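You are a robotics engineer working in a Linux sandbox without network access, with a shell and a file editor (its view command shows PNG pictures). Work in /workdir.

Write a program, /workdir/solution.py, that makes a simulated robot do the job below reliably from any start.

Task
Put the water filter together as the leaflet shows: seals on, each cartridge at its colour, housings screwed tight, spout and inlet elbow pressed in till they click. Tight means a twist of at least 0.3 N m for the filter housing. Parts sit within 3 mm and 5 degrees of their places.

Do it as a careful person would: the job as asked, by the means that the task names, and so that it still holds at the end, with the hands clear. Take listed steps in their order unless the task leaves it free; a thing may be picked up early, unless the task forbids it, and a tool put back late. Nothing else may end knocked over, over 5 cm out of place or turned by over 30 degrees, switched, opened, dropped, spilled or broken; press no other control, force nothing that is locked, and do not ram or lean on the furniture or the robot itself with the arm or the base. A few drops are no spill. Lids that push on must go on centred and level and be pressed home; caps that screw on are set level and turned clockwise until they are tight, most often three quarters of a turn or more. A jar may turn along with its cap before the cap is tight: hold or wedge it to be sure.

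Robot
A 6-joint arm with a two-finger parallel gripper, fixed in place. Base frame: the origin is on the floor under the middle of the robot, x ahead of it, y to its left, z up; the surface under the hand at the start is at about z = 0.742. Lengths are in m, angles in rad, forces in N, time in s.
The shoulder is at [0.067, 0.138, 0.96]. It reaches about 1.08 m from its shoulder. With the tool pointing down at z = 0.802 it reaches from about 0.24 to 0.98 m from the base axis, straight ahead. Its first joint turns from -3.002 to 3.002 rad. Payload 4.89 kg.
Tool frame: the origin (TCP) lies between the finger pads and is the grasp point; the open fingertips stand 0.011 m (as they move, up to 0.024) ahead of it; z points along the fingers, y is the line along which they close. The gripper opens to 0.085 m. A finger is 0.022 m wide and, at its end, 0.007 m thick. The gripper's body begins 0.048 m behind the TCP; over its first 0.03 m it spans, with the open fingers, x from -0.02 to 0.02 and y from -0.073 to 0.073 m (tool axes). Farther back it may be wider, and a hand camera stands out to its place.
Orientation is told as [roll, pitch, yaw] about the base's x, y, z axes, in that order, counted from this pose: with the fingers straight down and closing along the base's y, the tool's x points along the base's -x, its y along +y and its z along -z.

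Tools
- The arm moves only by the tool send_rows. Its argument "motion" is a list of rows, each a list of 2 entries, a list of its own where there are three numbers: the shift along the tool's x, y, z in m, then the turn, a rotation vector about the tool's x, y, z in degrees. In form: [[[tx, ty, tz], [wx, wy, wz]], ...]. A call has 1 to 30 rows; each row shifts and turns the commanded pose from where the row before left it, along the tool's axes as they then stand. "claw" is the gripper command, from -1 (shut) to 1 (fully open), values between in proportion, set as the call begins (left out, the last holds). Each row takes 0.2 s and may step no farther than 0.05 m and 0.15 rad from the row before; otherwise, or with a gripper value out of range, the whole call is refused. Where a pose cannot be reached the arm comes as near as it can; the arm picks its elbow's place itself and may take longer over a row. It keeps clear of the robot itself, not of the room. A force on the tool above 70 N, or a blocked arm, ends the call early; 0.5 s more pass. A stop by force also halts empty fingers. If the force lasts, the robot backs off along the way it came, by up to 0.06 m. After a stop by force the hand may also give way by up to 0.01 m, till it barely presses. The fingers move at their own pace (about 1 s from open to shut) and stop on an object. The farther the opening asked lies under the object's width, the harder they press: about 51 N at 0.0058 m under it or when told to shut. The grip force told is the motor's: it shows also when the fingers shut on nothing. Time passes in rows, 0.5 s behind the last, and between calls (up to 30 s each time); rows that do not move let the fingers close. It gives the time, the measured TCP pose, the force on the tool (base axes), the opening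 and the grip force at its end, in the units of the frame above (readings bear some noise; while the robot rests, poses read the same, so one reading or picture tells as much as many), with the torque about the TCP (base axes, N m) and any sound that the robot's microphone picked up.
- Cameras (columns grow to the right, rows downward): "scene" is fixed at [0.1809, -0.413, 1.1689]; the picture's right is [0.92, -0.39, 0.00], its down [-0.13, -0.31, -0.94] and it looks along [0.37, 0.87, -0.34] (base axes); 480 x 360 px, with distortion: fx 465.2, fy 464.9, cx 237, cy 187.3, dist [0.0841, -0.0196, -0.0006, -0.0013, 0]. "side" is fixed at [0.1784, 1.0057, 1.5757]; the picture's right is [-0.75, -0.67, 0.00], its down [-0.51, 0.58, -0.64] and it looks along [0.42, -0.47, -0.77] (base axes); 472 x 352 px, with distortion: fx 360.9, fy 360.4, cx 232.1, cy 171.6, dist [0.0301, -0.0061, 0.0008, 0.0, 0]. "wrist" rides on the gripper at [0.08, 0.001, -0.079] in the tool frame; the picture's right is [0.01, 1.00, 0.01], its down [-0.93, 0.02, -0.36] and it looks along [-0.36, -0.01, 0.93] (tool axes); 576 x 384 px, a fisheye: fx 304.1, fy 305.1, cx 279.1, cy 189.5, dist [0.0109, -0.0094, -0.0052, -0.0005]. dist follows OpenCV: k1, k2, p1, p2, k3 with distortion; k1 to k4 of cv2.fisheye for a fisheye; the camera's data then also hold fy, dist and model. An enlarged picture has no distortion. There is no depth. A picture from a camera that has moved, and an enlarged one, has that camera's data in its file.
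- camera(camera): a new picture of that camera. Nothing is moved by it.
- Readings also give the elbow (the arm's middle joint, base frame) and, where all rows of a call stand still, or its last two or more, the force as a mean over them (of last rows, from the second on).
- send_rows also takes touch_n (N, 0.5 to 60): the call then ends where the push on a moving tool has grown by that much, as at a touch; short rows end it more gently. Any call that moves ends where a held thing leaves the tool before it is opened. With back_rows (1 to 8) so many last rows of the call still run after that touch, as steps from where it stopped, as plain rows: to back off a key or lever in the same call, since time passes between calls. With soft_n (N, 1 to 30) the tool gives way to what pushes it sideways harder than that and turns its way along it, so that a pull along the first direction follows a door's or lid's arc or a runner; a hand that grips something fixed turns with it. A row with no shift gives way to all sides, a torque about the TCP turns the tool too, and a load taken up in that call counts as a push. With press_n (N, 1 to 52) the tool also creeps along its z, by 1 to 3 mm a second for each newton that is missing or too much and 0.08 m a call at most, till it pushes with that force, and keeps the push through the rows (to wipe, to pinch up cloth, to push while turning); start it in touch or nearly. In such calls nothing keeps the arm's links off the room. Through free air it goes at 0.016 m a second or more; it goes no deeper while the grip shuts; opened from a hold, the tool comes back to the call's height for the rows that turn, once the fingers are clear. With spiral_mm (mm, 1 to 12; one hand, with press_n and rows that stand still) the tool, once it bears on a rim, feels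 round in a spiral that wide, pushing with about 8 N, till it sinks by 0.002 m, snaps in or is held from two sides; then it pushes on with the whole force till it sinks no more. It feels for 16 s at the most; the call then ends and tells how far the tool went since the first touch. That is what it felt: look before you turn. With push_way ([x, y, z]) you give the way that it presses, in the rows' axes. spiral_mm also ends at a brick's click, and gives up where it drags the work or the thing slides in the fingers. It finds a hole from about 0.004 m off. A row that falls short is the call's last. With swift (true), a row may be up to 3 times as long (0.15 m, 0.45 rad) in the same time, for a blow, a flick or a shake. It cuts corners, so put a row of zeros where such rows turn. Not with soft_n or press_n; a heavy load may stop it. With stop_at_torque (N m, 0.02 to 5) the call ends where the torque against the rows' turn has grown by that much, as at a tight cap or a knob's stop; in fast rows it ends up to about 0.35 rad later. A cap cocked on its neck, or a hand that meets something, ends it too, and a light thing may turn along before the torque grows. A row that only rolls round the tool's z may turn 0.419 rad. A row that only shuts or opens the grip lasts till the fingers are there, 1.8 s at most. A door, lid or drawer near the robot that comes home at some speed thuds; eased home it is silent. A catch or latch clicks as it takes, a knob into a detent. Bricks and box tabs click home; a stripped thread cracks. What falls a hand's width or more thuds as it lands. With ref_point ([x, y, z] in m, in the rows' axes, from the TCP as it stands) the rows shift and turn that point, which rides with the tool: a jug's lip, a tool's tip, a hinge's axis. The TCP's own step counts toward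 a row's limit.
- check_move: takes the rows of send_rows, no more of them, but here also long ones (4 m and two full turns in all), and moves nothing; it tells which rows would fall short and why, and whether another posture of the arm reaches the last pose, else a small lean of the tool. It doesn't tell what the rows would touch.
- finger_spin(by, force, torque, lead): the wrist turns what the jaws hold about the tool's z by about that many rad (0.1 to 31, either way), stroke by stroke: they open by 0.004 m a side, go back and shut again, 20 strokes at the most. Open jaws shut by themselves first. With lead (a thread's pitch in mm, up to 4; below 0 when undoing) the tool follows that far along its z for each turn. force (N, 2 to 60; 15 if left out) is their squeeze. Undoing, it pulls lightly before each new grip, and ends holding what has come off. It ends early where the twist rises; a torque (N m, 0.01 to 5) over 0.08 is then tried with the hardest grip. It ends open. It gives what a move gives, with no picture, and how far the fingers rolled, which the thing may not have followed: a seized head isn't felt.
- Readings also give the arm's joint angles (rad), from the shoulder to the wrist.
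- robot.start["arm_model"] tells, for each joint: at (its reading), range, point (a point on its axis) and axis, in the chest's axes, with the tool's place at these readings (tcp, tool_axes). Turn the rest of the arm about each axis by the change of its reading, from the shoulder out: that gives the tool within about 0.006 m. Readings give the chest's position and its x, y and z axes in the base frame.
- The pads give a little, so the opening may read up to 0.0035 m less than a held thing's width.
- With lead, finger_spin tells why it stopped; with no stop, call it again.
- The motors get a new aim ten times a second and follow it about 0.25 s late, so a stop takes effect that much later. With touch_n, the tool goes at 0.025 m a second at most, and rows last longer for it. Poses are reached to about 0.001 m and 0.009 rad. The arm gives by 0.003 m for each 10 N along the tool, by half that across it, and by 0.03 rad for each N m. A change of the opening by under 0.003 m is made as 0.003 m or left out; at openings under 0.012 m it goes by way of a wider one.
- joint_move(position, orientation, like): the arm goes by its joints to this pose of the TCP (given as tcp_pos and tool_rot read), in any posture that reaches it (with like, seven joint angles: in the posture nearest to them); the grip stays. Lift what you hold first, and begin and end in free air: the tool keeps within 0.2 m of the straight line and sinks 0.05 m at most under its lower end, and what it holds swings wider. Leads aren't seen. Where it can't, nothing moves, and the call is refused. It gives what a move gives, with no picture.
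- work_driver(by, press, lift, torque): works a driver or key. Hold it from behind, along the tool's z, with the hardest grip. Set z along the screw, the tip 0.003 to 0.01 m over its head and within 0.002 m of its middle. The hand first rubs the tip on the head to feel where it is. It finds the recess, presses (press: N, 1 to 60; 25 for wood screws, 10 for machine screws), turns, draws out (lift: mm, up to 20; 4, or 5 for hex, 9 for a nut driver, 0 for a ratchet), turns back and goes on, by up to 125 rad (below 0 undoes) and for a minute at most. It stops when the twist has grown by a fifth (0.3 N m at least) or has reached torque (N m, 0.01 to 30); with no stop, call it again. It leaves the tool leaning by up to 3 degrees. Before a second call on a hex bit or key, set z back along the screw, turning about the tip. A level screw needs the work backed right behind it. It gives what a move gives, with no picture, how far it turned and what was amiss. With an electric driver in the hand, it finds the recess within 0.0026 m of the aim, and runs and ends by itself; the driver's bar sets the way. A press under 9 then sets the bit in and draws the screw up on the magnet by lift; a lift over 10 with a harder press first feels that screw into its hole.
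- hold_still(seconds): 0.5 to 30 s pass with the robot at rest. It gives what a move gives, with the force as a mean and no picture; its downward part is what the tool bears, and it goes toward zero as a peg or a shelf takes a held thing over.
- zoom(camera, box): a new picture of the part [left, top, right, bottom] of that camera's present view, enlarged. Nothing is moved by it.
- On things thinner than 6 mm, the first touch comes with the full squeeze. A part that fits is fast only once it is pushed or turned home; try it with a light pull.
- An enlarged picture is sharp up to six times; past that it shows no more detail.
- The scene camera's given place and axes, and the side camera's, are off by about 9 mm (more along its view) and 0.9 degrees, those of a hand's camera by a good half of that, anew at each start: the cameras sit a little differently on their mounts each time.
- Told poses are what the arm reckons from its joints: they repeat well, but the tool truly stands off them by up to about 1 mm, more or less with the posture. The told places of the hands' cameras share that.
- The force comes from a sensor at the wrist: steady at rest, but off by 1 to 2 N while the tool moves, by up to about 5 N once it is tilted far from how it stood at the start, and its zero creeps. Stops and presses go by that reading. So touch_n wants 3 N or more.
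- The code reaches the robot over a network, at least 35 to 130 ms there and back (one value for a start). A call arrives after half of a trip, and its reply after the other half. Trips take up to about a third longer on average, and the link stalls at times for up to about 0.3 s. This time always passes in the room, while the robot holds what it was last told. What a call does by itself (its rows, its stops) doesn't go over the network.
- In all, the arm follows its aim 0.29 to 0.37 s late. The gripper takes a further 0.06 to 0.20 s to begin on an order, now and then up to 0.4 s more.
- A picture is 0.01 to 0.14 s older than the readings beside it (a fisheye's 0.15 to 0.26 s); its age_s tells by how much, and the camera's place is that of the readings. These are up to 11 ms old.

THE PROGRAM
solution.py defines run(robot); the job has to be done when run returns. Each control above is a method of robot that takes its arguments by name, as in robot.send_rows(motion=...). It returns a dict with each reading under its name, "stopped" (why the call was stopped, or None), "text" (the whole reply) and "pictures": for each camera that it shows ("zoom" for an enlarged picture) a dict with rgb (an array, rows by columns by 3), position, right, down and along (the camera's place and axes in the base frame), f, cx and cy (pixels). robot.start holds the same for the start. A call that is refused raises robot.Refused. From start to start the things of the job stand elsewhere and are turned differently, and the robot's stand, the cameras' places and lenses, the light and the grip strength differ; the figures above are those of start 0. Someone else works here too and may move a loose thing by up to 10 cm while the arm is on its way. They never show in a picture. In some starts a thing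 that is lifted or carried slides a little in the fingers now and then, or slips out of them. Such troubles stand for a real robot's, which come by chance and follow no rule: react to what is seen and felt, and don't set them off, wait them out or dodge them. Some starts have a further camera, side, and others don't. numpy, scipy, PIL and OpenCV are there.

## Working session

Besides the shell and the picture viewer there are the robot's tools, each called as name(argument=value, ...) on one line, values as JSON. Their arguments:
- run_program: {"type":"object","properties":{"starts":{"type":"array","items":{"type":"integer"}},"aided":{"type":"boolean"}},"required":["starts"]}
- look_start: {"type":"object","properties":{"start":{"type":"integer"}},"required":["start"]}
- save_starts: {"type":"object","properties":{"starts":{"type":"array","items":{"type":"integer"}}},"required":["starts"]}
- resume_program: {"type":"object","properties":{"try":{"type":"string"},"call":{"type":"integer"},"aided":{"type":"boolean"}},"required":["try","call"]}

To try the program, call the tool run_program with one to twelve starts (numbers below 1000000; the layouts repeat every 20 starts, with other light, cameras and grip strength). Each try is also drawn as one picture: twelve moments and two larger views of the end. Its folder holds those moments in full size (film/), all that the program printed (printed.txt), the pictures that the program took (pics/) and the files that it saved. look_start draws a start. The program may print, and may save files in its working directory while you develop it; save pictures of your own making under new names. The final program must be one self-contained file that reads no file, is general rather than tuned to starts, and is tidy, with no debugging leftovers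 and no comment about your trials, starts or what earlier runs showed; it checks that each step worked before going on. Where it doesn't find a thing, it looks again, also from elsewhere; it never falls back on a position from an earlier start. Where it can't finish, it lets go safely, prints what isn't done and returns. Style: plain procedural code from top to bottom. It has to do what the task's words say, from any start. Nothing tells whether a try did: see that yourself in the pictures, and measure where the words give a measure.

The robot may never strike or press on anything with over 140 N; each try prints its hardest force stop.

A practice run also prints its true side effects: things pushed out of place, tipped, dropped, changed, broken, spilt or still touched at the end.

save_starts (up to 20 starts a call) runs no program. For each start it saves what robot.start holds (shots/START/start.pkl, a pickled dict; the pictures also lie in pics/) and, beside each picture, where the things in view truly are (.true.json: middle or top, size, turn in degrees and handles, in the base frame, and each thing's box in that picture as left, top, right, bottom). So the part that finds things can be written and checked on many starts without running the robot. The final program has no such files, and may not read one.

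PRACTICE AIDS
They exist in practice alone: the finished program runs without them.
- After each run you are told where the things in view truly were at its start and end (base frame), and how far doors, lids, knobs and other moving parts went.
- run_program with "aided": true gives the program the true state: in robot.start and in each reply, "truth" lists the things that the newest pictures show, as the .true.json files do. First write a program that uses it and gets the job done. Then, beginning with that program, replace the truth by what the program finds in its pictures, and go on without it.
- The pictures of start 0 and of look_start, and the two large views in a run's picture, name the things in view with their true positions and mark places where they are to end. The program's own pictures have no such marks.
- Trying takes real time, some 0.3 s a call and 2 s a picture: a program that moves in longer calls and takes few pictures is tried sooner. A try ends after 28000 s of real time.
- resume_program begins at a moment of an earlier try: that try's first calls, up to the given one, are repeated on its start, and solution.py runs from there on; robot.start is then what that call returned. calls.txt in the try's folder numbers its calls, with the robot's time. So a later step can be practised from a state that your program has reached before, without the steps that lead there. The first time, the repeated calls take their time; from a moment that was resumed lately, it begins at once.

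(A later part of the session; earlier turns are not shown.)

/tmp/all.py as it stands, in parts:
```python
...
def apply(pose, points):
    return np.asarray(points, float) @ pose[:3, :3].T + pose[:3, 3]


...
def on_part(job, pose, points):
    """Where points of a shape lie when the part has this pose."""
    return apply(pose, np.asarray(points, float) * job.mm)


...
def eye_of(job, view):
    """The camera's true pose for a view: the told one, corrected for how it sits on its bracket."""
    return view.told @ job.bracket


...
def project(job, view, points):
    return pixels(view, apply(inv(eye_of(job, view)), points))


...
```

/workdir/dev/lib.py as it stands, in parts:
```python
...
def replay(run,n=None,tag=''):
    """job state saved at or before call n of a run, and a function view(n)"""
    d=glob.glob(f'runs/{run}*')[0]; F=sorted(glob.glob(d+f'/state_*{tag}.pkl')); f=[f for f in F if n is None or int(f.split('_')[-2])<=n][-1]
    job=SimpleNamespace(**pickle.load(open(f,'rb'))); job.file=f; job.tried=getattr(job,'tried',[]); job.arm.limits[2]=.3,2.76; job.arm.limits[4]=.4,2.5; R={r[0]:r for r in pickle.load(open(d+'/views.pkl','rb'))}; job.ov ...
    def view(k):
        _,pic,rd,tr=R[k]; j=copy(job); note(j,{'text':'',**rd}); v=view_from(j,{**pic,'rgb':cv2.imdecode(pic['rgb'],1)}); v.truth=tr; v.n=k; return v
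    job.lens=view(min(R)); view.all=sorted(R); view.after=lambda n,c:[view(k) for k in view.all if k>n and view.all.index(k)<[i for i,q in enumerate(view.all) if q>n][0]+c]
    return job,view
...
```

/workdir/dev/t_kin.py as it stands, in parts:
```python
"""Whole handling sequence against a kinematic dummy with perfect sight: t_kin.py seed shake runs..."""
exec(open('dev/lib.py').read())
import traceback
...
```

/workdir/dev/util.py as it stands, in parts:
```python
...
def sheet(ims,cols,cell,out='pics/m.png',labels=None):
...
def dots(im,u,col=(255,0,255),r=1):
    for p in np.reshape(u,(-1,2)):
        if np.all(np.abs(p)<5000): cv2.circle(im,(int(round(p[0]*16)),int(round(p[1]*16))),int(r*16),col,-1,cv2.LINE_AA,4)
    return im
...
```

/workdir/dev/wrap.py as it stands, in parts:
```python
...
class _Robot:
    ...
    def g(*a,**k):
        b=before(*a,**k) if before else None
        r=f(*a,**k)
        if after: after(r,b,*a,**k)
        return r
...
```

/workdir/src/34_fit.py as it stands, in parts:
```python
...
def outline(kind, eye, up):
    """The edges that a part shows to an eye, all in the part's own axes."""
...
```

```bash
cd /workdir && cat src/36_search.py src/40_find.py
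```

```text
# ---------------------------------------------------------------- finding a part by its colours

# Redness, blueness and brightness counted from white, and how far each may stray.
PAINTS = {
    "white": ((0.0, -0.01, -0.1), (0.05, 0.06, 0.26)), "blue": ((-0.55, 0.57, -0.9), (0.22, 0.16, 0.45)),
    "black": ((0.0, 0.04, -1.6), (0.08, 0.08, 0.3)), "red": ((0.7, -0.28, -0.9), (0.22, 0.16, 0.4)),
    "wood": ((0.2, -0.34, -0.55), (0.08, 0.1, 0.4)), "pale blue": ((-0.17, 0.1, -0.3), (0.06, 0.07, 0.17)),
    "grey": ((-0.03, -0.05, -0.7), (0.08, 0.12, 0.4)),
}


def beads(path, radius, *paints):
    """Places along a path where a part of this radius shows one of these paints."""
    path = np.array(path, float)
    return SimpleNamespace(points=(path[1:] + path[:-1]) / 2, ways=unit(np.diff(path, axis=0)),
                           radius=radius, paints=paints)


def upward(low, high, count):
    return np.linspace(low * UP, high * UP, count + 1)


def looks_of(thing):
    """What to look for; the search starts where the first entry's paint is seen."""
    chrome, clear = ("glassy", "grey", "white", "black"), ("glassy", "grey", "white", "pale blue")
    return {
        "seal": [beads(26.2 * spokes(UP, 12)[np.arange(13) % 12] + 2 * UP, 2, "red")],
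        "cartridge": [beads(upward(8, 88, 6), 18, thing.colour), beads(upward(0, 96, 9), 18, thing.colour, "grey")],
        "housing": [beads(upward(0, 104, 9), 26, *clear), beads(upward(1, 17, 3), 27, "pale blue")],
        "holder": [beads([(x, 0, 12) for x in np.linspace(-40, 40, 6)], 42, "wood"),
                   beads([(0, y, 12) for y in np.linspace(-44, 44, 6)], 38, "wood")],
        "elbow": [beads(upward(17, 49, 4), 8.8, "white"), beads(upward(1, 15, 2), 5, "white", "grey"),
                  beads([(12, 0, 40), (20, 0, 40)], 7.4, "white", "grey"), beads([(24, 0, 40), (26, 0, 40)], 5.9, "blue")],
        "spout": [beads(upward(17, 52, 4), 11, *chrome), beads(upward(2, 14, 1), 5, *chrome),
                  beads(upward(60, 117, 4), 4.4, *chrome), beads(TUBE[1:5], 4.4, *chrome), beads(TUBE[4:], 4.4, *chrome)],
        "base": [beads([(x, 0, -8) for x in np.linspace(-170, 170, 9)], 58, "white")]
        + [beads(upward(6, 18, 1) + [x, 0, 0], 10, "blue") for x in PORT_X.values()]
        + [beads([(x, -41, 0) for x in np.linspace(-120, 120, 10)], 8, "blue", "black")],
    }[thing.kind]


def painted(job, view, *paints):
    """How likely each pixel is to show one of the paints."""
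    if view.odds is None:
        strays = {name: (view.tint - np.float32(job.white + middle)) / np.float32(spread)
                  for name, (middle, spread) in PAINTS.items()}
        strays["table"] = (view.off_table - np.float32([0, 0, -0.03])) / np.float32([0.026, 0.024, 0.07])
        view.odds = {name: (1 + np.einsum("ijk,ijk->ij", stray, stray) / 8) ** -6 for name, stray in strays.items()}
        edges = np.hypot(cv2.Sobel(view.rgb, -1, 1, 0), cv2.Sobel(view.rgb, -1, 0, 1)).mean(2) > 8 * view.grain
        gap = 0.018 * view.focal[0]
        glassy = ndimage.distance_transform_edt(ndimage.distance_transform_edt(~edges) < gap) > gap + 2.5
        view.odds["glassy"] = 10 * view.odds["table"] * glassy + 0.002      # the table, seen through or mirrored
        view.odds["table"] *= 10 * ~glassy
        total = sum(view.odds.values())
        wood, table = (ndimage.maximum_filter(view.odds[name] > 0.7 * total, 7) for name in ("wood", "table"))
        view.odds = {name: np.float16(odds / total * (name in ("wood", "table", "red", "blue") or ~(wood & table)))
                     for name, odds in view.odds.items()}                   # where the two meet they blend to grey
    return sum(np.float32(view.odds[name]) for name in paints)


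def likeness(job, looks, poses, views):
    """For each pose, how much more of a part's paints the views show inside its outline than beside it."""
    total = 0
    for look in looks:
        ends = np.stack([look.points, look.points + look.ways]) * job.mm
        ends = np.einsum("pij,ebj->epbi", poses[:, :3, :3], ends) + poses[:, None, :3, 3]
        offsets = np.array([-0.6, 0, 0.6, -1.1, 1.1]) * look.radius + [0, 0, 0, -4, 4]
        contrast, weight = 0, 0.5
        for view in views:
            local = apply(inv(eye_of(job, view)), ends).astype(np.float32)
            place, ahead = pixels(view, local)
            across = unit(ahead - place)[..., ::-1] * [1, -1] * view.focal * job.mm / norm(local[0], axis=2)[..., None]
            paint, seen = np.moveaxis(sampled(view.sought[look.paints], place + offsets[:, None, None, None] * across), -1, 0)
            contrast += seen.min(0) * (paint[:3].mean(0) - 0.6 * paint[3:].max(0) - 0.4 * paint[3:].mean(0))
            weight += seen.min(0)
        total += np.sqrt(np.maximum((contrast / weight).mean(1), 0) + 0.02)
    return (total / len(looks)) ** 2 - 0.02


def stirred(poses, pivot, distance, angle, random):
    """The poses, each shifted and turned about a point of the part at random; half of them stay as level as they are."""
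    size = random.random((len(poses), 1)) + 0.2
    level = random.random((len(poses), 1)) < 0.5
    rotations = Rotation.from_rotvec(random.normal(size=(len(poses), 3)) * angle * size * (1 - level * [1, 1, 0]))
    result = poses.copy()
    result[:, :3, :3] = rotations.as_matrix() @ poses[:, :3, :3]
    result[:, :3, 3] += ((poses - result)[:, :3, :3] @ pivot
                         + random.normal(size=(len(poses), 3)) * distance * size * (1 - level * UP))
    return result


def climb(job, poses, pivot, first, last, rate):
    """Lets many poses climb towards a better rating, dropping the worse ones as it goes.

    first and last tell how many poses a round keeps and how far it shifts and turns them.
    rate gives back the poses, which it may amend, and their ratings.
    """
    scores = np.full(len(poses), -np.inf)
    for keep, distance, angle in np.geomspace(first, last, 13):
        young = np.repeat(poses, max(300 // len(poses), 5), 0)
        young, fitness = rate(stirred(young, pivot, distance, angle, job.random))
        best = fitness.reshape(len(poses), -1).argmax(1) + np.arange(0, len(young), len(young) // len(poses))
        poses = np.where((fitness[best] > scores)[:, None, None], young[best], poses)
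        scores = np.maximum(fitness[best], scores)
        order = np.argsort(-scores)[:round(keep)]
        poses, scores = poses[order], scores[order]
    return scores, poses


def likeliest_poses(job, thing, spot, views):
    """The poses round a spot in which a part best matches the paints in the views, with their likeness."""
    looks = looks_of(thing)
    sideways = [turn("x", np.pi / 2), turn("x", -np.pi / 2)] * 2
    rests = [np.eye(4)] + {"base": [], "seal": [], "holder": [turn("x", np.pi)],
                           "housing": sideways + [turn("x", np.pi)]}.get(thing.kind, sideways)
    pivot, size = looks[0].points.mean(0) * job.mm, 0.004 + 0.08 * np.ptp(looks[0].points) * MM

    def rate(poses):
        chance = job.random.random((3, len(poses), 1))
        if thing.kind in BOXES:
            poses[:, :3, 2] = np.sign(poses[:, :3, 2] * UP)
            poses[:, :3, 0] = unit(poses[:, :3, 0] * (1 - UP))
            poses[:, :3, 1] = np.cross(poses[:, :3, 2], poses[:, :3, 0])
        else:
            poses[:, :3, :3] @= Rotation.from_rotvec(2 * np.pi * chance[0] * (chance[1] < 0.15) * UP).as_matrix()
        gap = lowest(job, thing.kind, poses) - job.table
        drop = np.where((chance[2, :, 0] < 0.25) | (thing.kind in BOXES), gap, np.minimum(gap, 0))
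        poses[:, 2, 3] -= drop
        aslant = abs(poses[:, 2, 2]) * norm(poses[:, 2, :2], axis=1)
        return poses, likeness(job, looks, poses, views) - 0.8 * (gap - drop) - 0.2 * aslant

    seeds = np.array([turn("z", 2 * np.pi * i / 300) @ rests[i % len(rests)] for i in range(300)])
    seeds[:, :3, 3] = spot - seeds[:, :3, :3] @ pivot
    return zip(*climb(job, seeds, pivot, (100, size, 0.1 if thing.kind in BOXES else 0.25), (2, 0.0015, 0.03), rate))


def along_edges(job, thing, views):
    """The pose within a centimetre or so of a thing's in which its outline runs along the most edges."""
    sights = []
    for view in views:
        across, down = (cv2.Sobel(view.rgb, -1, *order) / (8 * view.grain) for order in ((1, 0), (0, 1)))
        grain = np.stack([across ** 2, across * down, down ** 2], -1).mean(2)
        grain *= (showing(job, view, thing) / (4 + grain[..., 0] + grain[..., 2]))[..., None]
        edges, eye = seen_outline(job, thing, view)
        place, ahead = (project(job, view, on_part(job, thing.pose, edges[:, :3] + way)) for way in (0, edges[:, 3:6]))
        x, y = unit(ahead - place).T
        sights.append((view, edges[:, :3] * job.mm, np.c_[y * y - 0.25, -2 * x * y, x * x - 0.25],
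                       cv2.GaussianBlur(grain, (0, 0), 0.6 * view.focal[0] / norm(eye))))

    def rate(poses):
        total = 0
        for view, points, weights, image in sights:
            local = inv(eye_of(job, view)) @ poses
            places = pixels(view, points @ local[:, :3, :3].transpose(0, 2, 1) + local[:, None, :3, 3])
            total += (sampled(image, places) * weights).sum((1, 2))
        return poses, total

    pivot = MIDDLES[thing.kind] * job.mm
    return climb(job, np.array([thing.pose] * 100), pivot, (100, 0.005, 0.08), (2, 0.0005, 0.01), rate)[1][0]


def views_of(job, point, views):
    """The five views that have a point nearest to the middle of what the fingers leave free."""
    return sorted(views, key=lambda view: norm(project(job, view, point) - view.centre + [0, 40]))[:5]


def candidates(job, thing, views, tries, centre=None, reach=np.inf):
    """Where a thing may lie and the views that show it there, the likeliest first. What other things explain is left out."""
    looks = looks_of(thing)
    known = [other for other in others(job, thing) if other.kind not in (*BOXES, "seal")]
    for view in views:
        shown = unhidden(job, view, known + view.held, margin=4) * over_table(job, view)
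        view.sought = {look.paints: np.float32(np.dstack([painted(job, view, *look.paints), shown])) for look in looks}
    size = max(looks[0].radius, 0.25 * np.ptp(looks[0].points)) * 0.7 * MM / CELL
    heights = np.array([0.01, 0.025, 0.045, 0.075])
    layers = np.array([average(from_above(job, views, [view.sought[looks[0].paints].prod(2) for view in views], height))
                       for height in heights]) ** 2
    layers = np.array([cv2.GaussianBlur(layer, (0, 0), size) - 1.4 * cv2.GaussianBlur(layer, (0, 0), 2.5 * size)
                       for layer in layers])
    layer, row, column = np.nonzero((layers == ndimage.maximum_filter(layers, (3, 7, 7))) & (layers > 0.01))
    spots = np.c_[GROUND[row, column], job.table + heights[layer]][np.argsort(-layers[layer, row, column])]
    spots = spots[within(job.table_edges, spots, 0.02) & (centre is None or norm(spots - centre, axis=1) < reach)]
    found = []
    for spot in spots[~taken(job, thing, spots, 6)][:tries]:
        best = views_of(job, spot, views)
        found += [(score, pose, best) for score, pose in likeliest_poses(job, thing, spot, best)]
    guesses = []
    for score, pose, best in sorted(found, key=lambda entry: -entry[0])[:tries]:
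        guess = fit(job, posed(thing, pose), best)
        guesses.append((score * guess.support, guess, best))
    return [(guess, best) for _, guess, best in sorted(guesses, key=lambda entry: -entry[0])]


def taken(job, thing, points, margin=0.0):
    """Which points lie in the leaflet, or in or within margin (mm) of another thing than this."""
    result = cKDTree(job.leaflet).query(points)[0] < 0.009
    for other in others(job, thing):
        twin = other.kind == thing.kind
        if twin or "seal" not in (other.kind, thing.kind):
            growth = -2 if other.kind == "holder" and not twin else margin
            result |= inside(other.kind, apply(inv(other.pose), points) / job.mm, growth, solid=True)
    return result


def has_room(job, guess):
    """Whether a thing can be there: over the table, no higher than it can rest, and not inside another."""
    core = on_part(job, guess.pose, np.vstack([look.points for look in looks_of(guess)]))
    return (taken(job, guess, core, 3).mean() < 0.2 and within(job.table_edges, core).any()
            and -0.008 < lowest(job, guess.kind, guess.pose) - job.table < 60 * job.mm)


def settled(job, thing):
    """The nearest pose in which a part stands or lies flat on the table."""
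    axis = thing.pose[:3, 2]
    rest = unit(axis * (UP if abs(axis[2]) > 0.7 else 1 - UP))
    middle = shift(*middle_of(job, thing))
    pose = middle @ twist(unit(np.cross(axis, rest)) * np.arccos(min(axis @ rest, 1))) @ inv(middle) @ thing.pose
    return above(pose, job.table - lowest(job, thing.kind, pose))


def look_alikes(job, kind):
    """Changes of a part's pose that leave much of its outline where it is."""
    length = 2 * MIDDLES[kind][2] * job.mm
    slides = [shift(z=distance * MM) for distance in (0, 7, -7, 14, -14, 21, -21, -28)]
    flips = [shift(z=length) @ turn("x", np.pi) @ slide for slide in slides[:3]]
    rolls = [turn("z", angle * DEG) for angle in (8, -8, 20, -20, 45, -45, 90, -90, 135, -135, 180)]
    return {"cartridge": slides, "housing": slides + flips, "elbow": slides[:5] + rolls[2:],
            "spout": slides + rolls[:6], "seal": slides[:3], "holder": rolls[:5] + flips[:1],
            "base": rolls[:2] + rolls[-1:] + [shift(x * job.mm) for x in (15, -15, 30, -30, 85, -85)]}[kind]


def sockets(job, kind):
    """The places in which the stem of a fitting may stand: the holders and its port."""
    if kind not in PORT_X:
        return []
    feet = {"holder": 16 * UP, "base": (PORT_X[kind], 0, PORT_HEIGHT - STEM_LENGTH + 1)}
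    return [on_part(job, thing.pose, feet[thing.kind]) for thing in others(job)
            if thing.kind in feet and thing.pose[2, 2] > 0.9]


def stood_up(job, spout, views):
    """From above, a standing spout shows little but its bend; yet it can only stand upright, in a socket."""
    facing = turn("z", heading(spout.pose[:3, 0]))
    foot = on_part(job, spout.pose, BEND[3]) - on_part(job, facing, BEND[3])
    foot = next((socket for socket in sockets(job, "spout") if norm(socket - foot) < 0.018), foot)
    starts = [shift(*foot) @ facing @ turn("z", angle * DEG) for angle in (0, 4, -4, 9, -9)]
    upright = max((fit(job, posed(spout, start), views, (0.5, 0.5, 1, 0.02, 0.02, 0.2), start) for start in starts),
                  key=lambda guess: guess.support)
    return upright if upright.support > spout.support - 0.2 else spout


def polished(job, guess, views):
    """Fits a guess again and again, from poses that look much like it, while that meets more edges."""
    best = guess
    for _ in range(4):
        seed = best
        starts = [seed.pose @ change for change in look_alikes(job, guess.kind)]
        for start in [along_edges(job, seed, views), settled(job, seed)] + starts:
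            if best.support > 0.88:
                break
            trial = fit(job, posed(seed, start), views, reach=4)
            if trial.support > best.support and lowest(job, trial.kind, trial.pose) > job.table - 4 * MM:
                best = trial
        if best.support < seed.support + 0.02:
            break
    return stood_up(job, best, views) if best.kind == "spout" and best.pose[2, 2] > 0.75 else best


# ---------------------------------------------------------------- knowing where everything is

SIGHT = {"seal": 0.055, "cartridge": 0.08, "housing": 0.09, "elbow": 0.06, "spout": 0.11, "holder": 0.08, "base": 0.19}
ENOUGH = {"seal": 0.8, "cartridge": 0.75, "housing": 0.62, "elbow": 0.75, "spout": 0.6, "holder": 0.5, "base": 0.55}


def name_of(thing):
    return f"{thing.colour or ''} {thing.kind}".strip()


def believe(job, thing, guess):
    """Takes a guess for a thing's place; what is on the base goes along with it."""
    thing.pose, thing.support = guess.pose, guess.support
    if thing is job.base:
        for part in job.things:
            if part.seat is not None:
                part.pose = None if thing.pose is None else thing.pose @ part.seat


def calibrate(job, guess, views, enough):
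    """Fits the base, and by it the kit's size, the table's height and how the camera sits; tells whether it fits."""
    trials = []
    for change in [np.eye(4)] + look_alikes(job, "base"):
        trial, base = copy(job), posed(guess, guess.pose @ change)
        for reach in (10, 5, 1):
            base = fit(trial, base, views, reach=reach, calibrate=True)
        trials.append((base.support - 10 * norm(trial.bracket[:3, 3]), trial, base))
        if trials[-1][0] > 0.8:
            break
    _, trial, base = max(trials, key=lambda entry: entry[0])
    if base.support < enough or abs(trial.mm / MM - 1) > 0.15:
        return False
    job.mm, job.bracket, job.table = trial.mm, trial.bracket, base.pose[2, 3] - PLATE_HEIGHT * trial.mm
    believe(job, job.base, base)
    return True


def find_base(job):
    for reach in (0.48, 0.8):
        job.overview = tour(job, reach)
        tint = np.vstack([view.tint[::3, ::3].reshape(-1, 3) for view in job.overview])
        job.white = np.median(tint[tint[:, 2] > np.percentile(tint[:, 2], 97)], 0)
        for guess, views in candidates(job, job.base, job.overview, 12)[:4]:
            if calibrate(job, guess, views, 0.62):
                return
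    raise RuntimeError("the base is nowhere to be seen")


def study_base(job):
    """Finds the base, measures it from many sides and gives the colours of its labels, from IN to OUT."""
    for _ in range(3):
        find_base(job)
        map_leaflet(job, job.overview)
        views = []
        for i in range(8):
            point = on_part(job, job.base.pose, ((-80, 80)[i % 2], 0, 0))
            go_and_look(job, point, views, (0.22, 0.22, 0.36)[i % 3], spin=True)
            views.append(close_view(job, point, 0.11))
        if calibrate(job, job.base, views, 0.75):
            labels = np.array([lattice(LABEL[0] + [x + 3, 3, 0], LABEL[2] + [x - 3, -3, 0], 1.5) for x in NECK_X])
            seen = np.concatenate([sampled(view.tint, project(job, view, on_part(job, job.base.pose, labels)))
                                   for view in views], 1)
            tint = np.array([np.median(label[label.any(1)], 0) for label in seen]) - job.white
            return min(permutations(COLOURS), key=lambda colours: norm(tint - [PAINTS[c][0] for c in colours]))
    raise RuntimeError("the base cannot be measured")


def guesses_in(job, thing, views, tries, centre=None, reach=np.inf):
    """Polished guesses of where the views show a thing, the likeliest first."""
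    found = candidates(job, thing, views, tries, centre, reach)
    standing = []
    for foot in sockets(job, thing.kind):
        if centre is None or norm((foot - centre)[:2]) < reach:
            best = views_of(job, foot, views)
            poses = [shift(*foot) @ turn("z", angle * DEG) for angle in range(0, 360, 15)]
            standing += [(fit(job, posed(thing, pose), best, (1, 1, 1, 0.01, 0.01, 0.3), pose), best) for pose in poses]
    standing = sorted(standing, key=lambda entry: -entry[0].support)[:1]
    for guess, best in [entry for entry in standing if entry[0].support > ENOUGH[thing.kind] + 0.03] + found:
        if has_room(job, guess):
            guess = polished(job, guess, best)
            if has_room(job, guess):
                yield guess


def look_at(job, point, radius, count):
    """Close views of a point from several sides."""
    views = []
    for _ in range(count):
        go_and_look(job, point, views)
        views.append(close_view(job, point, radius))
    return views


def measure(job, thing, leniency=0.0):
    """Looks closely where a thing is believed to be, and tells whether it is there."""
    for doubt in (0, 0, 0.04):
        middle, radius = middle_of(job, thing), SIGHT[thing.kind]
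        views = look_at(job, middle, radius, 2 + (thing.kind in PORT_X))
        best = polished(job, fit(job, thing, views), views)
        if best.support < ENOUGH[thing.kind] + 0.1:
            best = max([best, *islice(guesses_in(job, thing, views, 4, middle, 1.3 * radius), 2)],
                       key=lambda guess: guess.support)
        if best.support < ENOUGH[thing.kind] - 0.2:
            break
        believe(job, thing, best)
        if best.support > ENOUGH[thing.kind] - doubt - leniency and norm(middle_of(job, thing) - middle) < 0.4 * radius:
            return True
    return False


def search(job, thing, leniency=0.0):
    """Goes through the places where the overview may show a thing, and tells whether it is at one of them."""
    for guess in islice(guesses_in(job, thing, job.overview, 12), 4):
        believe(job, thing, guess)
        if measure(job, thing, leniency):
            return True
    believe(job, thing, posed(thing, None))
    return False


def locate(job, thing):
    """Measures where a thing is now, going over the table again if it is not where it was."""
    if thing.pose is not None and measure(job, thing):
        return
    believe(job, thing, posed(thing, None))
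    for reach, leniency in ((0.48, 0), (0.8, 0.08)):
        job.overview = tour(job, reach)
        if search(job, thing, leniency):
            return
    raise RuntimeError(f"the {name_of(thing)} is nowhere to be seen")


def locate_base(job):
    """Measures the base again by its two ends, and looks for it if it is not about where it was."""
    if job.base.pose is not None:
        views = []
        for point in on_part(job, job.base.pose, [(-90, -35, 0), (90, -35, 0)]):
            go_and_look(job, point, views)
            views.append(close_view(job, point, 0.095))
        seen = fit(job, job.base, views, reach=8)
        if seen.support > ENOUGH["base"]:
            believe(job, job.base, seen)
            return
    if job.load is None:
        locate(job, job.base)
    elif not measure(job, job.base):
        raise RuntimeError("the base is not where it was")


def survey(job):
    """Finds the loose things in the overview, and looks closer at those that it shows poorly."""
    for _, alike in groupby(job.things[1:], name_of):
        alike = list(alike)
        for thing, guess in zip(alike, guesses_in(job, new_thing(alike[0].kind, alike[0].colour), job.overview,
                                                  12 if alike[0].kind == "spout" else 4 + 2 * len(alike))):
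            believe(job, thing, guess)
    map_rack(job, job.overview)
    for thing in job.things[1:]:
        doubtful = thing.support < 0.6 or thing.kind in PORT_X
        if thing.pose is None or doubtful and not measure(job, thing):
            search(job, thing)


def check_neighbours(job, *ignored):
    """Takes a wide view, and looks for the loose things that it does not show where they were."""
    view = wide_view(job)
    for thing in others(job, job.base, *ignored):
        points = on_part(job, thing.pose, SKINS[thing.kind][::10])
        in_sight = sampled(showing(job, view, thing), project(job, view, points)).mean() > 0.9
        if thing.seat is None and in_sight and fit(job, thing, [view], (2, 2, 1, 0.02, 0.02, 0.05)).support < 0.35:
            with suppress(RuntimeError):
                locate(job, thing)
```

```bash
cd /workdir && cat dev/pv.py | head -20; python dev/pv.py 4 380 037_start217:779,792,799-804 ; sed -n '786,805p' runs/037_start217/all.txt | cut -c1-220; ls runs/037_start217/film
```

```text
import sys,pickle,glob; sys.path.insert(0,'dev')
from util import *
ims=[];L=[]
for a in sys.argv[3:]:
    run,ns=a.split(':'); R=pickle.load(open(glob.glob(f'runs/{run}*')[0]+'/views.pkl','rb'))
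    for n in ns.split(','):
        lo,hi=(list(map(int,n.split('-')))*2)[:2]
        for r in R:
            if lo<=r[0]<=hi: ims.append(cv2.imdecode(r[1]['rgb'],1)); L.append(f'{run[-4:]} c{r[0]}')
sheet(ims,int(sys.argv[1]),int(sys.argv[2]),labels=L)
786 send_rows {'motion': 3, 'claw': -1.0} [758.8 -69.5 774.8] [-0.1, 1.2, 0.4] [-0.07, 0.06, -0.11] 0.0083 
787 send_rows {'motion': 1} [758.8 -69.5 779.6] [0.5, 0.4, -0.9] [-0.02, 0.1, -0.08] 0.0083 
788 send_rows {'motion': 8, 'touch_n': 15} [758.9 -69.6 814.7] [0.2, 0.9, -1.1] [-0.09, 0.04, -0.11] 0.0083 
789 check_move {'motion': 19} [0] None None None 
790 send_rows {'motion': 19} [579.8  69.5 937.3] [0.0, -2.4, -0.2] [0.13, 0.07, 0.15] 0.0083 
791 hold_still {'seconds': 0.5} [579.9  69.5 937.2] [0.0, -2.3, -0.5] [0.15, 0.04, 0.15] 0.0083 
792 camera {'camera': 'wrist'} [0] None None None 
793 hold_still {'seconds': 0.5} [579.9  69.5 937.2] [0.0, -2.3, -0.4] [0.15, 0.04, 0.14] 0.0083 
794 send_rows {'motion': 26, 'touch_n': 3.5} [580.   69.4 906.5] [-0.4, -2.9, -0.5] [0.21, 0.01, 0.16] 0.0083 
795 send_rows {'motion': 3, 'claw': -0.52} [580.   69.4 906.4] [-0.3, -2.6, -0.5] [0.18, 0.02, 0.14] 0.0201 
796 send_rows {'motion': 6} [555.1  34.6 932.8] [0.3, -2.8, -0.9] [0.21, 0.03, 0.2] 0.0201 
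797 check_move {'motion': 7} [0] None None None 
798 send_rows {'motion': 7} [ 531.1   19.3 1022.5] [0.3, -1.3, -0.1] [0.17, 0.03, 0.04] 0.0201 
799 hold_still {'seconds': 0.5} [ 531.2   19.2 1022.4] [0.2, -1.1, -0.1] [0.16, 0.02, 0.03] 0.0201 
800 zoom {'camera': 'wrist', 'box': [174.61, 1.0, 406.74, 233.12]} [0] None None None 
801 check_move {'motion': 8} [0] None None None 
802 send_rows {'motion': 8} [ 685.2   90.4 1015.3] [-0.2, -0.6, 0.5] [0.07, -0.03, -0.03] 0.0201 
803 hold_still {'seconds': 0.5} [ 685.1   90.1 1015.4] [-0.4, -1.0, 0.4] [0.09, -0.07, -0.04] 0.0201 
804 zoom {'camera': 'wrist', 'box': [339.0, 1.0, 570.62, 232.63]} [0] None None None 
805 hold_still {'seconds': 2} [ 685.1   90.1 1015.4] [0.0, -0.9, 0.2] [0.11, -0.01, -0.01] 0.0201 
00_0s.png
01_51s.png
02_136s.png
03_237s.png
04_382s.png
05_595s.png
06_967s.png
07_1194s.png
08_1489s.png
09_1833s.png
10_2261s.png
11_2660s.png
```

View /workdir/pics/m.png

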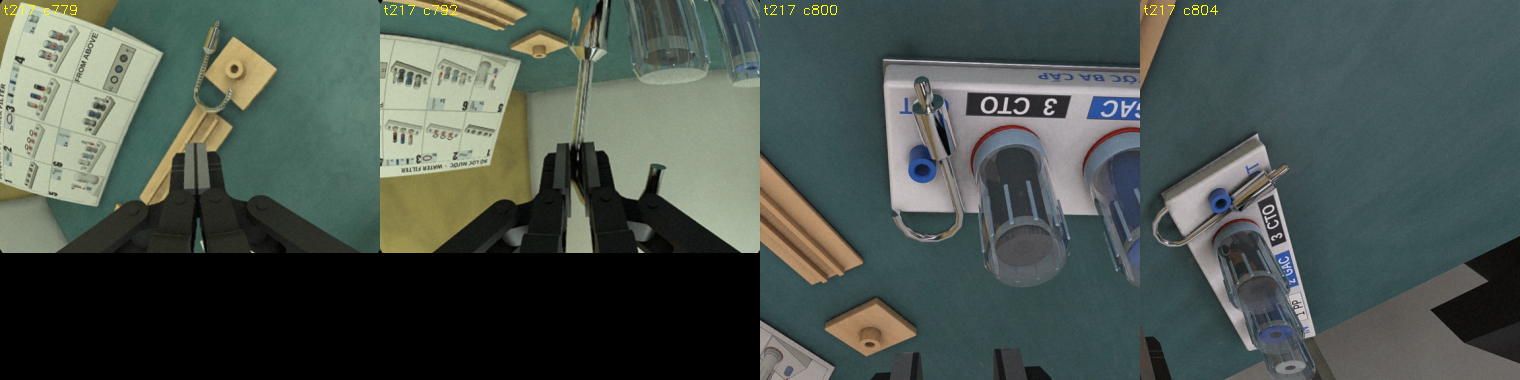

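```bash
cd /workdir && cat src/34_fit.py src/50_grasp.py; cat > /tmp/t.py <<'E'
exec(open('dev/lib.py').read())
job,view=replay('037_start217',792,'hand'); v=view(792); th=job.load; th.pose=job.tool@inv(job.grasp)
def over(job,v,g,z=2):
    u=project(job,v,on_part(job,g.pose,outline(g.kind,apply(inv(g.pose),eye_of(job,v)[:3,3])/job.mm,g.pose[2,:3])[:,:3]))
    im=cv2.resize(v.rgb.astype(np.uint8),None,fx=z,fy=z); dots(im,u*z+(z-1)/2,(255,0,255),.8); return im
a=over(job,v,th)
job,view=replay('037_start217',779,'take'); b=over(job,view(779),job.things[-1])
sheet([a,b],2,900)
E
python /tmp/t.py
```

```text
# ---------------------------------------------------------------- measuring a part by its edges

def ring_edge(centre, axis, radius, brighter=0):
    """Rows of point, direction and the way to the edge's brighter side (zero where that is unknown)."""
    out = spokes(axis, int(2.5 * radius) + 6)
    return np.c_[centre + radius * out, np.cross(axis, out), brighter * out]


def line_edge(start, end, brighter=(0, 0, 0)):
    count = int(norm(np.subtract(end, start)) / 2.5) + 1
    points = np.linspace(start, end, 2 * count + 1)[1::2]
    return np.c_[points, np.tile([*unit(np.subtract(end, start)), *brighter], (count, 1))]


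def chrome_edges(c, eye, up):
    """Chrome mirrors the table at its true outline; what shows is the band that mirrors the room."""
    out = spokes(c.axis, 90)
    normals = unit(out * c.length + c.axis * (c.radii[0] - c.radii[1]))
    sight = unit(eye - np.mean(c.ends, 0) - np.mean(c.radii) * out)
    facing = (sight * normals).sum(1)
    band = (facing > 0) & ((2 * facing[:, None] * normals - sight) @ up > 0)
    edges = [line_edge(c.ends[0] + c.radii[0] * way, c.ends[1] + c.radii[1] * way) for way in out[band != np.roll(band, 1)]]
    for end in c.rims:
        ways = out[band][::int(24 / c.radii[end])]
        edges.append(np.c_[c.ends[end] + c.radii[end] * ways, np.cross(c.axis, ways), 0 * ways])
    return edges


def outline(kind, eye, up):
    """The edges that a part shows to an eye, all in the part's own axes."""
    edges, cones, brighter = [np.zeros((0, 9))], SHAPES[kind], int(kind == "base")
    if kind == "spout":
        edges, cones = sum((chrome_edges(c, eye, up) for c in cones), edges), []
    elif kind == "base":
        cones = cones[-2:]
        for x in NECK_X:
            corners = LABEL + [x, 0, 0]
            edges += [line_edge(a, b, unit(np.cross(b - a, UP))) for a, b in zip(corners, np.roll(corners, -1, 0))]
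            edges.append(ring_edge((x, 0, NECK_HEIGHT), UP, 19.64, brighter))
    elif kind in BOXES:
        low, high = np.array(BOXES[kind], float)
        corners = lattice(low, high, 999)
        edges += [line_edge(a, b) for a in corners for b in corners if (a != b).sum() == 1 and (a <= b).all()
                  and ((a == b) & ((eye - a) * (2 * a - low - high) > 0)).any()]
    for c in cones:
        sight = eye - c.ends[0]
        aside = sight - c.axis * (sight @ c.axis)
        cosine = (c.radii[0] + (c.radii[1] - c.radii[0]) * (sight @ c.axis) / c.length) / norm(aside)
        for sine in np.sqrt(1 - cosine ** 2) * np.array([1, -1]) if abs(cosine) < 1 else ():
            out = cosine * unit(aside) + sine * np.cross(c.axis, unit(aside))
            edges.append(line_edge(c.ends[0] + c.radii[0] * out, c.ends[1] + c.radii[1] * out, brighter * out))
        edges += [ring_edge(c.ends[end], c.axis, radius, brighter)
                  for end in c.rims for radius in (c.radii[end], c.bore) if radius]
    edges = np.vstack(edges)
    blue_on_blue = (edges[:, 2] == PORT_HEIGHT) & (((eye - edges[:, :3]) * edges[:, 6:]).sum(1) > 0)
    return edges[~blue_on_blue & ~hidden_by(kind, edges[:, :3], eye, 0.08)]


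def hidden_by(kind, points, eye, depth):
    """For which points the line of sight runs through a shape, more than depth (mm) under its surface."""
    rays = points[:, None] + unit(eye - points[:, None]) * np.geomspace(0.8, 100, 26)[:, None]
    return inside(kind, rays, -depth).any(1)


def seen_outline(job, thing, view):
    """A thing's outline in a view, less what the base or a holder hides, and the eye, in the thing's axes."""
    eye = apply(inv(thing.pose), eye_of(job, view)[:3, 3]) / job.mm
    edges = outline(thing.kind, eye, thing.pose[2, :3])
    for other in others(job, thing):
        if other.kind in BOXES:
            points = on_part(job, inv(other.pose) @ thing.pose, np.vstack([edges[:, :3], eye])) / job.mm
            near = np.flatnonzero(inside(other.kind, points[:-1], 12))
            edges = np.delete(edges, near[hidden_by(other.kind, points[near], points[-1], 1.0)], 0)
    return edges, eye


def match_edges(job, thing, view, mask, width, reach):
    """Pairs points of a part's outline with the picture's edges within width (mm) of them.

    First the outline as a whole is shifted, by up to reach (mm), to where it meets the most edges.
    """
    edges, eye = seen_outline(job, thing, view)
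    place, ahead, bright = (project(job, view, on_part(job, thing.pose, edges[:, :3] + 0.1 * way))
                            for way in (0, edges[:, 3:6], edges[:, 6:]))
    shown = sampled(mask, place) > 0.99
    if shown.sum() < 12:
        return None
    place, tangent, bright = place[shown], unit(ahead - place)[shown], (bright - place)[shown]
    normal = tangent @ [[0, 1], [-1, 0]]
    side = np.sign((bright * normal).sum(1))[:, None]
    per_mm = view.focal[0] / np.median(norm(edges[shown, :3] - eye, axis=1))
    width, reach = max(width * per_mm, 2.5), reach * per_mm
    half = int(width + 1.5 * reach) + 2
    across = place[:, None] + np.arange(-half - 1, half + 2)[:, None] * normal[:, None]
    profile = sum(sampled(view.rgb, across + step * tangent[:, None]) for step in (-2, 0, 2)) / 3
    slope = (profile[:, 2:] - profile[:, :-2]) / 2
    strength = np.where(side != 0, np.maximum(slope.mean(2) * side, 0), np.sqrt((slope ** 2).mean(2)))
    usable = sampled(mask, across) > 0.99
    strength *= (usable[:, 2:] & usable[:, :-2]) / view.grain
    rows = np.arange(len(place))
    shifts = lattice((-reach, -reach), (reach, reach), width / 3)
    expected = half + np.rint(shifts @ normal.T).astype(int)
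    votes = ndimage.gaussian_filter1d(np.sqrt(strength), width / 3, axis=1)[rows, expected].sum(1)
    off = (np.arange(2 * half + 1) - expected[votes.argmax(), :, None]) / width
    peaks = (strength == ndimage.maximum_filter1d(strength, 3, axis=1)) & (abs(off) <= 1) & (strength > 1)
    best = (peaks * np.sqrt(strength) * np.exp(-off ** 2))[:, 1:-1].argmax(1) + 1
    left, peak, right = (strength[rows, best + step] for step in (-1, 0, 1))
    offset = best - half + 0.5 * (left - right) / np.minimum(left - 2 * peak + right, -1e-6)
    found = peaks[rows, best]
    return SimpleNamespace(view=view, points=edges[shown][found, :3], normal=normal[found], per_mm=per_mm,
                           seen=(place + offset[:, None] * normal)[found], shown=len(place))


def fit(job, thing, views, freedom=None, axes=None, reach=3.0, calibrate=False):
    """The thing in the nearby pose that best meets the edges in the views; its support is the share of edges met.

    freedom tells how far it may well shift along (mm) and turn about (rad) the given axes.
    To calibrate is to find the kit's size and the camera's seat as well.
    """
    if freedom is None:
        freedom = (30, 30, 30 if calibrate else 0.3, 0, 0, 0.3) if thing.kind in BOXES else (20, 20, 20, 0.5, 0.5, 0.5)
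    if axes is None:
        axes = shift(*middle_of(job, thing))
    masks = [showing(job, view, thing) for view in views]
    scales = np.r_[np.array(freedom[:3]) * MM, freedom[3:], [0.04] + [5 * MM] * 3 + [0.02] * 3][:13 if calibrate else 6]
    state = np.zeros(len(scales))
    if calibrate:
        state[6:] = np.r_[job.mm / MM - 1, job.bracket[:3, 3], rotation_vector(job.bracket)] / scales[6:]

    def moved(state):
        change = state * scales
        if calibrate:
            job.mm, job.bracket = MM * (1 + change[6]), shift(*change[7:10]) @ twist(change[10:])
        return axes @ shift(*change[:3]) @ twist(change[3:6]) @ inv(axes) @ thing.pose

    def misses(state):
        trial = moved(state)
        return np.concatenate([((project(job, m.view, on_part(job, trial, m.points)) - m.seen) * m.normal).sum(1)
                               / m.per_mm for m in matches])

    result = copy(thing)
    result.support = result.shown = 0
    for width, shifting in ((3, reach), (2, reach / 2), (1.5, 0), (1, 0), (0.7, 0)):
        matches = [match_edges(job, result, view, mask, width, shifting) for view, mask in zip(views, masks)]
        matches = [match for match in matches if match]
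        if not matches:
            return result
        miss = misses(state)
        slopes = np.array([misses(state + 1e-4 * step) - miss for step in np.eye(len(state))]).T / 1e-4
        step = np.zeros(len(state))
        for tolerance in np.geomspace(width + shifting, width / 3, 10):
            weighted = slopes.T * 0.3 / (1 + ((miss + slopes @ step) / tolerance) ** 2)
            step = -np.linalg.solve(weighted @ slopes + np.eye(len(state)), weighted @ miss + state)
        state += step
        result.pose = moved(state)
    near = np.concatenate([np.full(len(match.points), max(0.6, 1 / match.per_mm)) for match in matches])
    result.shown = sum(match.shown for match in matches)
    result.support = (np.abs(misses(state)) < near).sum() / max(result.shown, 50)
    return result


def showing(job, view, thing):
    """Mask of where neither the fingers nor other parts can hide a thing."""
    eye = view.told[:3, 3]
    depth = np.inf if thing.kind in BOXES else norm(middle_of(job, thing) - eye) - 0.025
    covers = others(job, thing)
    if thing.kind == "base":
        covers = [other for other in covers if other.seat is None]
        covers += [posed(part, thing.pose @ part.seat) for part in job.things if part.seat is not None]
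    covers = [other for other in covers if other.kind not in (*BOXES, "seal")]
    covers += [other for other in view.held if other.tag is not thing.tag]
    return unhidden(job, view, [other for other in covers if norm(middle_of(job, other) - eye) < depth])


# ---------------------------------------------------------------- choosing grasps

# Heights above its seat (mm): at which a part is clear of the base, is guided by it, and is let go.
ENTRY = {"seal": 24, "cartridge": 22, "housing": 92, "elbow": 16, "spout": 16}
ENTERED = {"seal": 24, "cartridge": 15, "housing": 28, "elbow": 8, "spout": 8}
RELEASE = {"seal": 18.5, "cartridge": 5, "housing": 6, "elbow": 5, "spout": 5}


def grasps_across(job, pose, centre, closing, width, reach, tilts, cost=0.0, spare=12.0):
    """Grasps that close along an axis through a point of a part (its own axes, mm).

    The hand leans about that axis by each of the tilts, with its camera on either side. The pads'
    lowest corner comes reach below the point. Each grasp's pose is the tool's in the part's axes.
    """
    across = pose[:3, :3] @ unit(np.array(closing, float))
    if abs(across[2]) > 0.72:
        return []
    width, reach = width * job.mm, reach * job.mm
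    grasps = []
    for side in (across, -across):
        upright = shift(*on_part(job, pose, centre))
        x = unit(np.cross(side, [0, 0, -1]))
        upright[:3, :3] = np.c_[x, side, np.cross(x, side)]
        for tilt in np.array(tilts) * DEG:
            along = 5.5 * MM * np.sin(2 * tilt) if reach < 12 * MM else 0.0
            depth = (reach - (11 * MM - abs(along)) * abs(np.sin(tilt))) / np.cos(tilt)
            tool = upright @ turn("y", tilt) @ shift(along, 0, depth - fingertip(width))
            grasps.append(SimpleNamespace(pose=inv(pose) @ tool, width=width, cost=cost,
                                          opening=min(width + spare * MM, FULL_OPENING)))
    return grasps


def grasps_of(job, thing):
    """The ways to take hold of a part as it lies or stands."""
    standing = abs(thing.pose[2, 2]) > 0.8
    ways = spokes(UP, 24)[:12] if standing else [np.cross(thing.pose[2, :3], UP)]
    tilts = (0, 15, -15, 30, -30, 45, -45) if standing else (0, 10, -10, *range(20, 61, 5), *range(-60, -19, 5))
    holds = {
        "seal": [(25.8 * way + 2 * UP, way, 6.5, 2, tilts, cost, 6.5) for way in spokes(UP, 12)
                 for tilts, cost in (((0,), 0), ((10, -10, 20, -20), 2))],
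        "cartridge": [(height * UP, way, 35.5, 14, tilts, cost) for way in ways for height, cost in ((82, 0), (62, 0.6))],
        "housing": [(height * UP, way, 53.5, 16, tilts, cost) for way in ways
                    for height, cost in (((90, 0),) if standing else ((76, 0), (60, 0.6)))],
        "elbow": [((8.6, 0, 39), (1, 0, 0), 34.8, 7.3, tilts), ((8.6, 0, 45), (1, 0, 0), 34.8, 7.3, tilts, 0.5),
                  (41 * UP, (0, 1, 0), 17.6, 7.3, tilts, 0.2), ((22, 0, 40), UP, 14.8, 6, tilts, 1.2),
                  (25 * UP, UP, 50, 6.5, tilts, 1.2)] + [(22 * UP, way, 17.6, 6.5, tilts, 1.0) for way in ways],
        "spout": [(124 * UP, (0, 1, 0), 8.6, 12, tilts)]
        + [(height * UP, way, width, reach, tilts, cost) for way in ways for height, width, reach, cost
           in ((44, 22.4, 8, 0), (44, 22.4, 5, 0.3), (76, 8.6, 6, 0.6), (76, 8.6, 3.5, 1), (92, 8.6, 6, 1), (92, 8.6, 3.5, 1.4))],
    }[thing.kind]
    grasps = [grasp for hold in holds for grasp in grasps_across(job, thing.pose, *hold)]
    if thing.kind != "seal":
        grasps += [SimpleNamespace(pose=grasp.pose, width=grasp.width, cost=grasp.cost + 0.5, opening=grasp.width + 0.007)
                   for grasp in grasps]
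    own = cKDTree(SKINS[thing.kind] * job.mm)
    hands = {opening: hand_balls(job, opening) for opening in {grasp.opening for grasp in grasps}}
    return [grasp for grasp in grasps
            if np.all(own.query(apply(grasp.pose, hands[grasp.opening][:, :3]))[0] > hands[grasp.opening][:, 3] + MM)]


def awkwardness(job, tree, pose, grasp, lift):
    """What it costs to come to a part in this pose, shut the fingers and lift it, or the reverse; inf if it can't be done."""
    tool = pose @ grasp.pose
    gap = line_clearance(job, tree, above(tool, lift), tool, hand_balls(job, grasp.width), 0.006, 3)
    if gap > -0.002:
        gap = min(gap, line_clearance(job, tree, tool @ shift(z=-0.05), tool, hand_balls(job, grasp.opening), 0.006))
    if gap <= -0.002:
        return np.inf
    repeats = sum(norm((tool - tried)[:3, 3]) < 0.012 and abs(tool[:3, 1] @ tried[:3, 1]) > 0.9 for tried in job.tried)
    return 2 * tilt_of(tool @ FINGERS_DOWN) ** 2 + np.interp(gap / MM, (-2, 0, 2, 4, 8), (6, 3.5, 1.2, 0.5, 0)) + 0.8 * repeats


def turning_plan(job, tree, fitting, seat):
    """How to turn a fitting in its port until it points the right way; the housings may make that take several grasps.

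    For each angle (degrees) by which it may point amiss: the cost, the first grasp, and the angle that this one leaves.
    """
    leans = (0, 15, -15, 25, -25)
    holds, limits = {
        "elbow": ([((5, 0, 42), (0, 1, 0), 17.6, 6, leans, 0, 10), ((8.6, 0, 40), (1, 0, 0), 34.8, 6, leans, 0.2, 9)], (180, -180)),
        "spout": ([(124 * UP, (0, 1, 0), 8.6, 11, (0,), 0, 16)], (180, -40)),
    }[fitting.kind]
    goal = job.base.pose @ seat
    grasps = [grasp for hold in holds for grasp in grasps_across(job, goal, *hold)]
    hands = [hand_balls(job, grasp.opening) for grasp in grasps]
    plan = {}
    for limit in limits:
        ends = {}
        for angle in np.sign(limit) * np.arange(0, abs(limit) + 1, 10):
            tools = [goal @ turn("z", angle * DEG) @ grasp.pose for grasp in grasps]
            ends = {i: ends.get(i, angle) for i, tool in enumerate(tools)
                    if line_clearance(job, tree, tool @ shift(z=-0.055), tool, hands[i], steps=1) > 0.002}
            options = [((end and plan[end][0] + 0.5) + grasps[i].cost + 0.3 * tilt_of(grasps[i].pose @ FINGERS_DOWN), grasps[i], end)
                       for i, end in ends.items() if end == 0 or end in plan]
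            if options:
                plan[angle] = min(options, key=lambda option: option[0])
    return plan


def goals_for(job, tree, thing, seat):
    """The poses in which a part may be let go over its seat, with their costs. A fitting may be turned afterwards."""
    goal = above(job.base.pose @ seat, RELEASE[thing.kind] * job.mm)
    if thing.kind not in PORT_X:
        return [(0.0, goal @ turn("z", angle * DEG)) for angle in range(0, 360, 15)]
    plan = turning_plan(job, tree, thing, seat)
    return [(plan[angle][0] + 0.2 * abs(angle * DEG), goal @ turn("z", angle * DEG)) for angle in plan]


def best_move(job, tree, thing, goals):
    """The cheapest way to take a part to one of the goals, as (cost, grasp, goal); the cost is inf if there is none."""
    best, lift = (np.inf, None, None), (ENTRY[thing.kind] + 20) * job.mm
    pairs = [(grasp.cost + goal_cost + 0.03 * norm(rotation_vector(inv(thing.pose) @ goal)), grasp, goal)
             for grasp in grasps_of(job, thing) for goal_cost, goal in goals]
    leans = [2 * sum(tilt_of(pose @ grasp.pose @ FINGERS_DOWN) ** 2 for pose in (thing.pose, goal))
             + 0.3 * ((goal @ grasp.pose)[2, 0] > 0.3) for _, grasp, goal in pairs]
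    taking = {}
    for lean, (cost, grasp, goal) in sorted(zip(leans, pairs), key=lambda entry: entry[0] + entry[1][0]):
        if cost + lean > min(best[0], 8):
            break
        if id(grasp) not in taking:
            taking[id(grasp)] = awkwardness(job, tree, thing.pose, grasp, 0.04)
        cost += taking[id(grasp)] + 0.3 * ((goal @ grasp.pose)[2, 0] > 0.3)
        if cost < best[0]:
            best = min(best, (cost + awkwardness(job, tree, goal, grasp, lift), grasp, goal), key=lambda move: move[0])
    return best


def move_to_seat(job, thing, seat):
    tree = obstacles(job, thing)
    return best_move(job, tree, thing, goals_for(job, tree, thing, seat))


def free_spots(job, tree, thing):
    """Open places on the table, the roomiest and nearest first."""
    spots = GROUND[::8, ::8][within(job.table_edges, GROUND[::8, ::8], 0.1)]
    spots = spots[abs(norm(spots - job.arm.shoulder[:2], axis=1) - 0.57) < 0.17]
    room = np.minimum(cKDTree(tree.data[::7, :2]).query(spots)[0], 0.16)
    order = np.argsort(0.05 * norm(spots - thing.pose[:2, 3], axis=1) - room)
    return spots[order][room[order] > 0.7 * SIGHT[thing.kind]]


def laid_at(job, kind, pose, spot):
    """A part's pose, shifted so that it rests on a spot of the table."""
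    return shift(*(spot - on_part(job, pose, MIDDLES[kind])[:2]), job.table - lowest(job, kind, pose)) @ pose


def move_aside(job, thing, seat=None):
    """A move that lays a part on an open place, turned so that it can go from there to the seat, if one is given."""
    tree = obstacles(job, thing)
    if all(awkwardness(job, tree, thing.pose, grasp, 0.04) + grasp.cost > 7 for grasp in grasps_of(job, thing)):
        return np.inf, None, None
    rests = [turn("x", np.pi / 2), turn("x", -np.pi / 2)] * (thing.kind != "seal")
    if thing.kind not in PORT_X or abs(thing.pose[2, 2]) < 0.7:
        rests.append(settled(job, thing))
    seats = [] if seat is None else goals_for(job, tree, thing, seat)
    for spot in free_spots(job, tree, thing)[:30:10]:
        goals = []
        for rest in rests:
            roll = -np.arctan(rest[2, 0] / rest[2, 1]) if thing.kind in PORT_X else 0      # it falls on its side
            for pose in (turn("z", angle * DEG) @ rest for angle in range(0, 360, 30)):
                fallen = posed(thing, laid_at(job, thing.kind, pose @ turn("z", roll), spot))
                onward = min(best_move(job, tree, fallen, seats)[0], 9)
                goals.append((onward + abs(roll), laid_at(job, thing.kind, pose, spot)))
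        least = min(cost for cost, _ in goals)
        move = best_move(job, tree, thing, [(cost - least, pose) for cost, pose in goals])
        if move[0] < np.inf:
            return move
    return np.inf, None, None
```

View /workdir/pics/m.png

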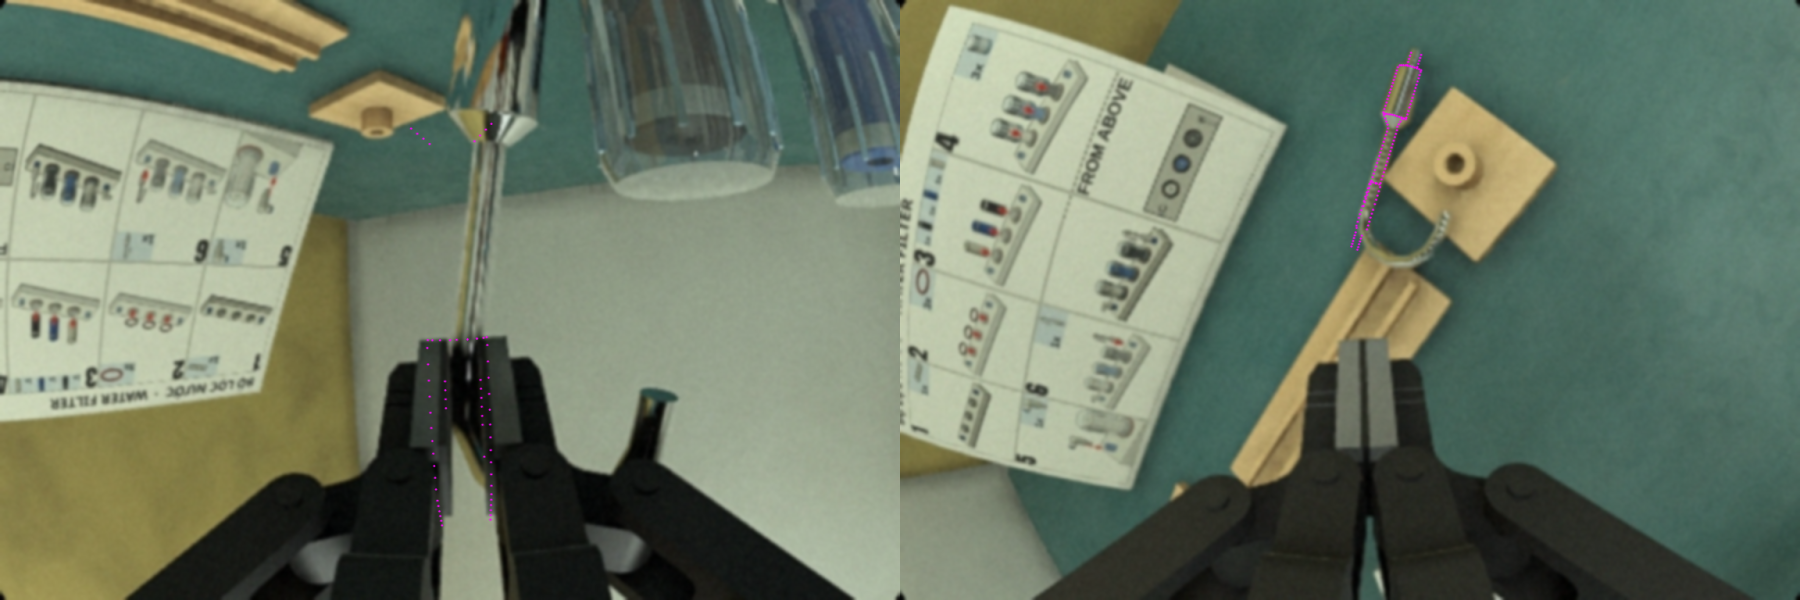

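```bash
cd /workdir && python dev/pv.py 5 340 037_start218:91-160
```

```text
(no output)
```

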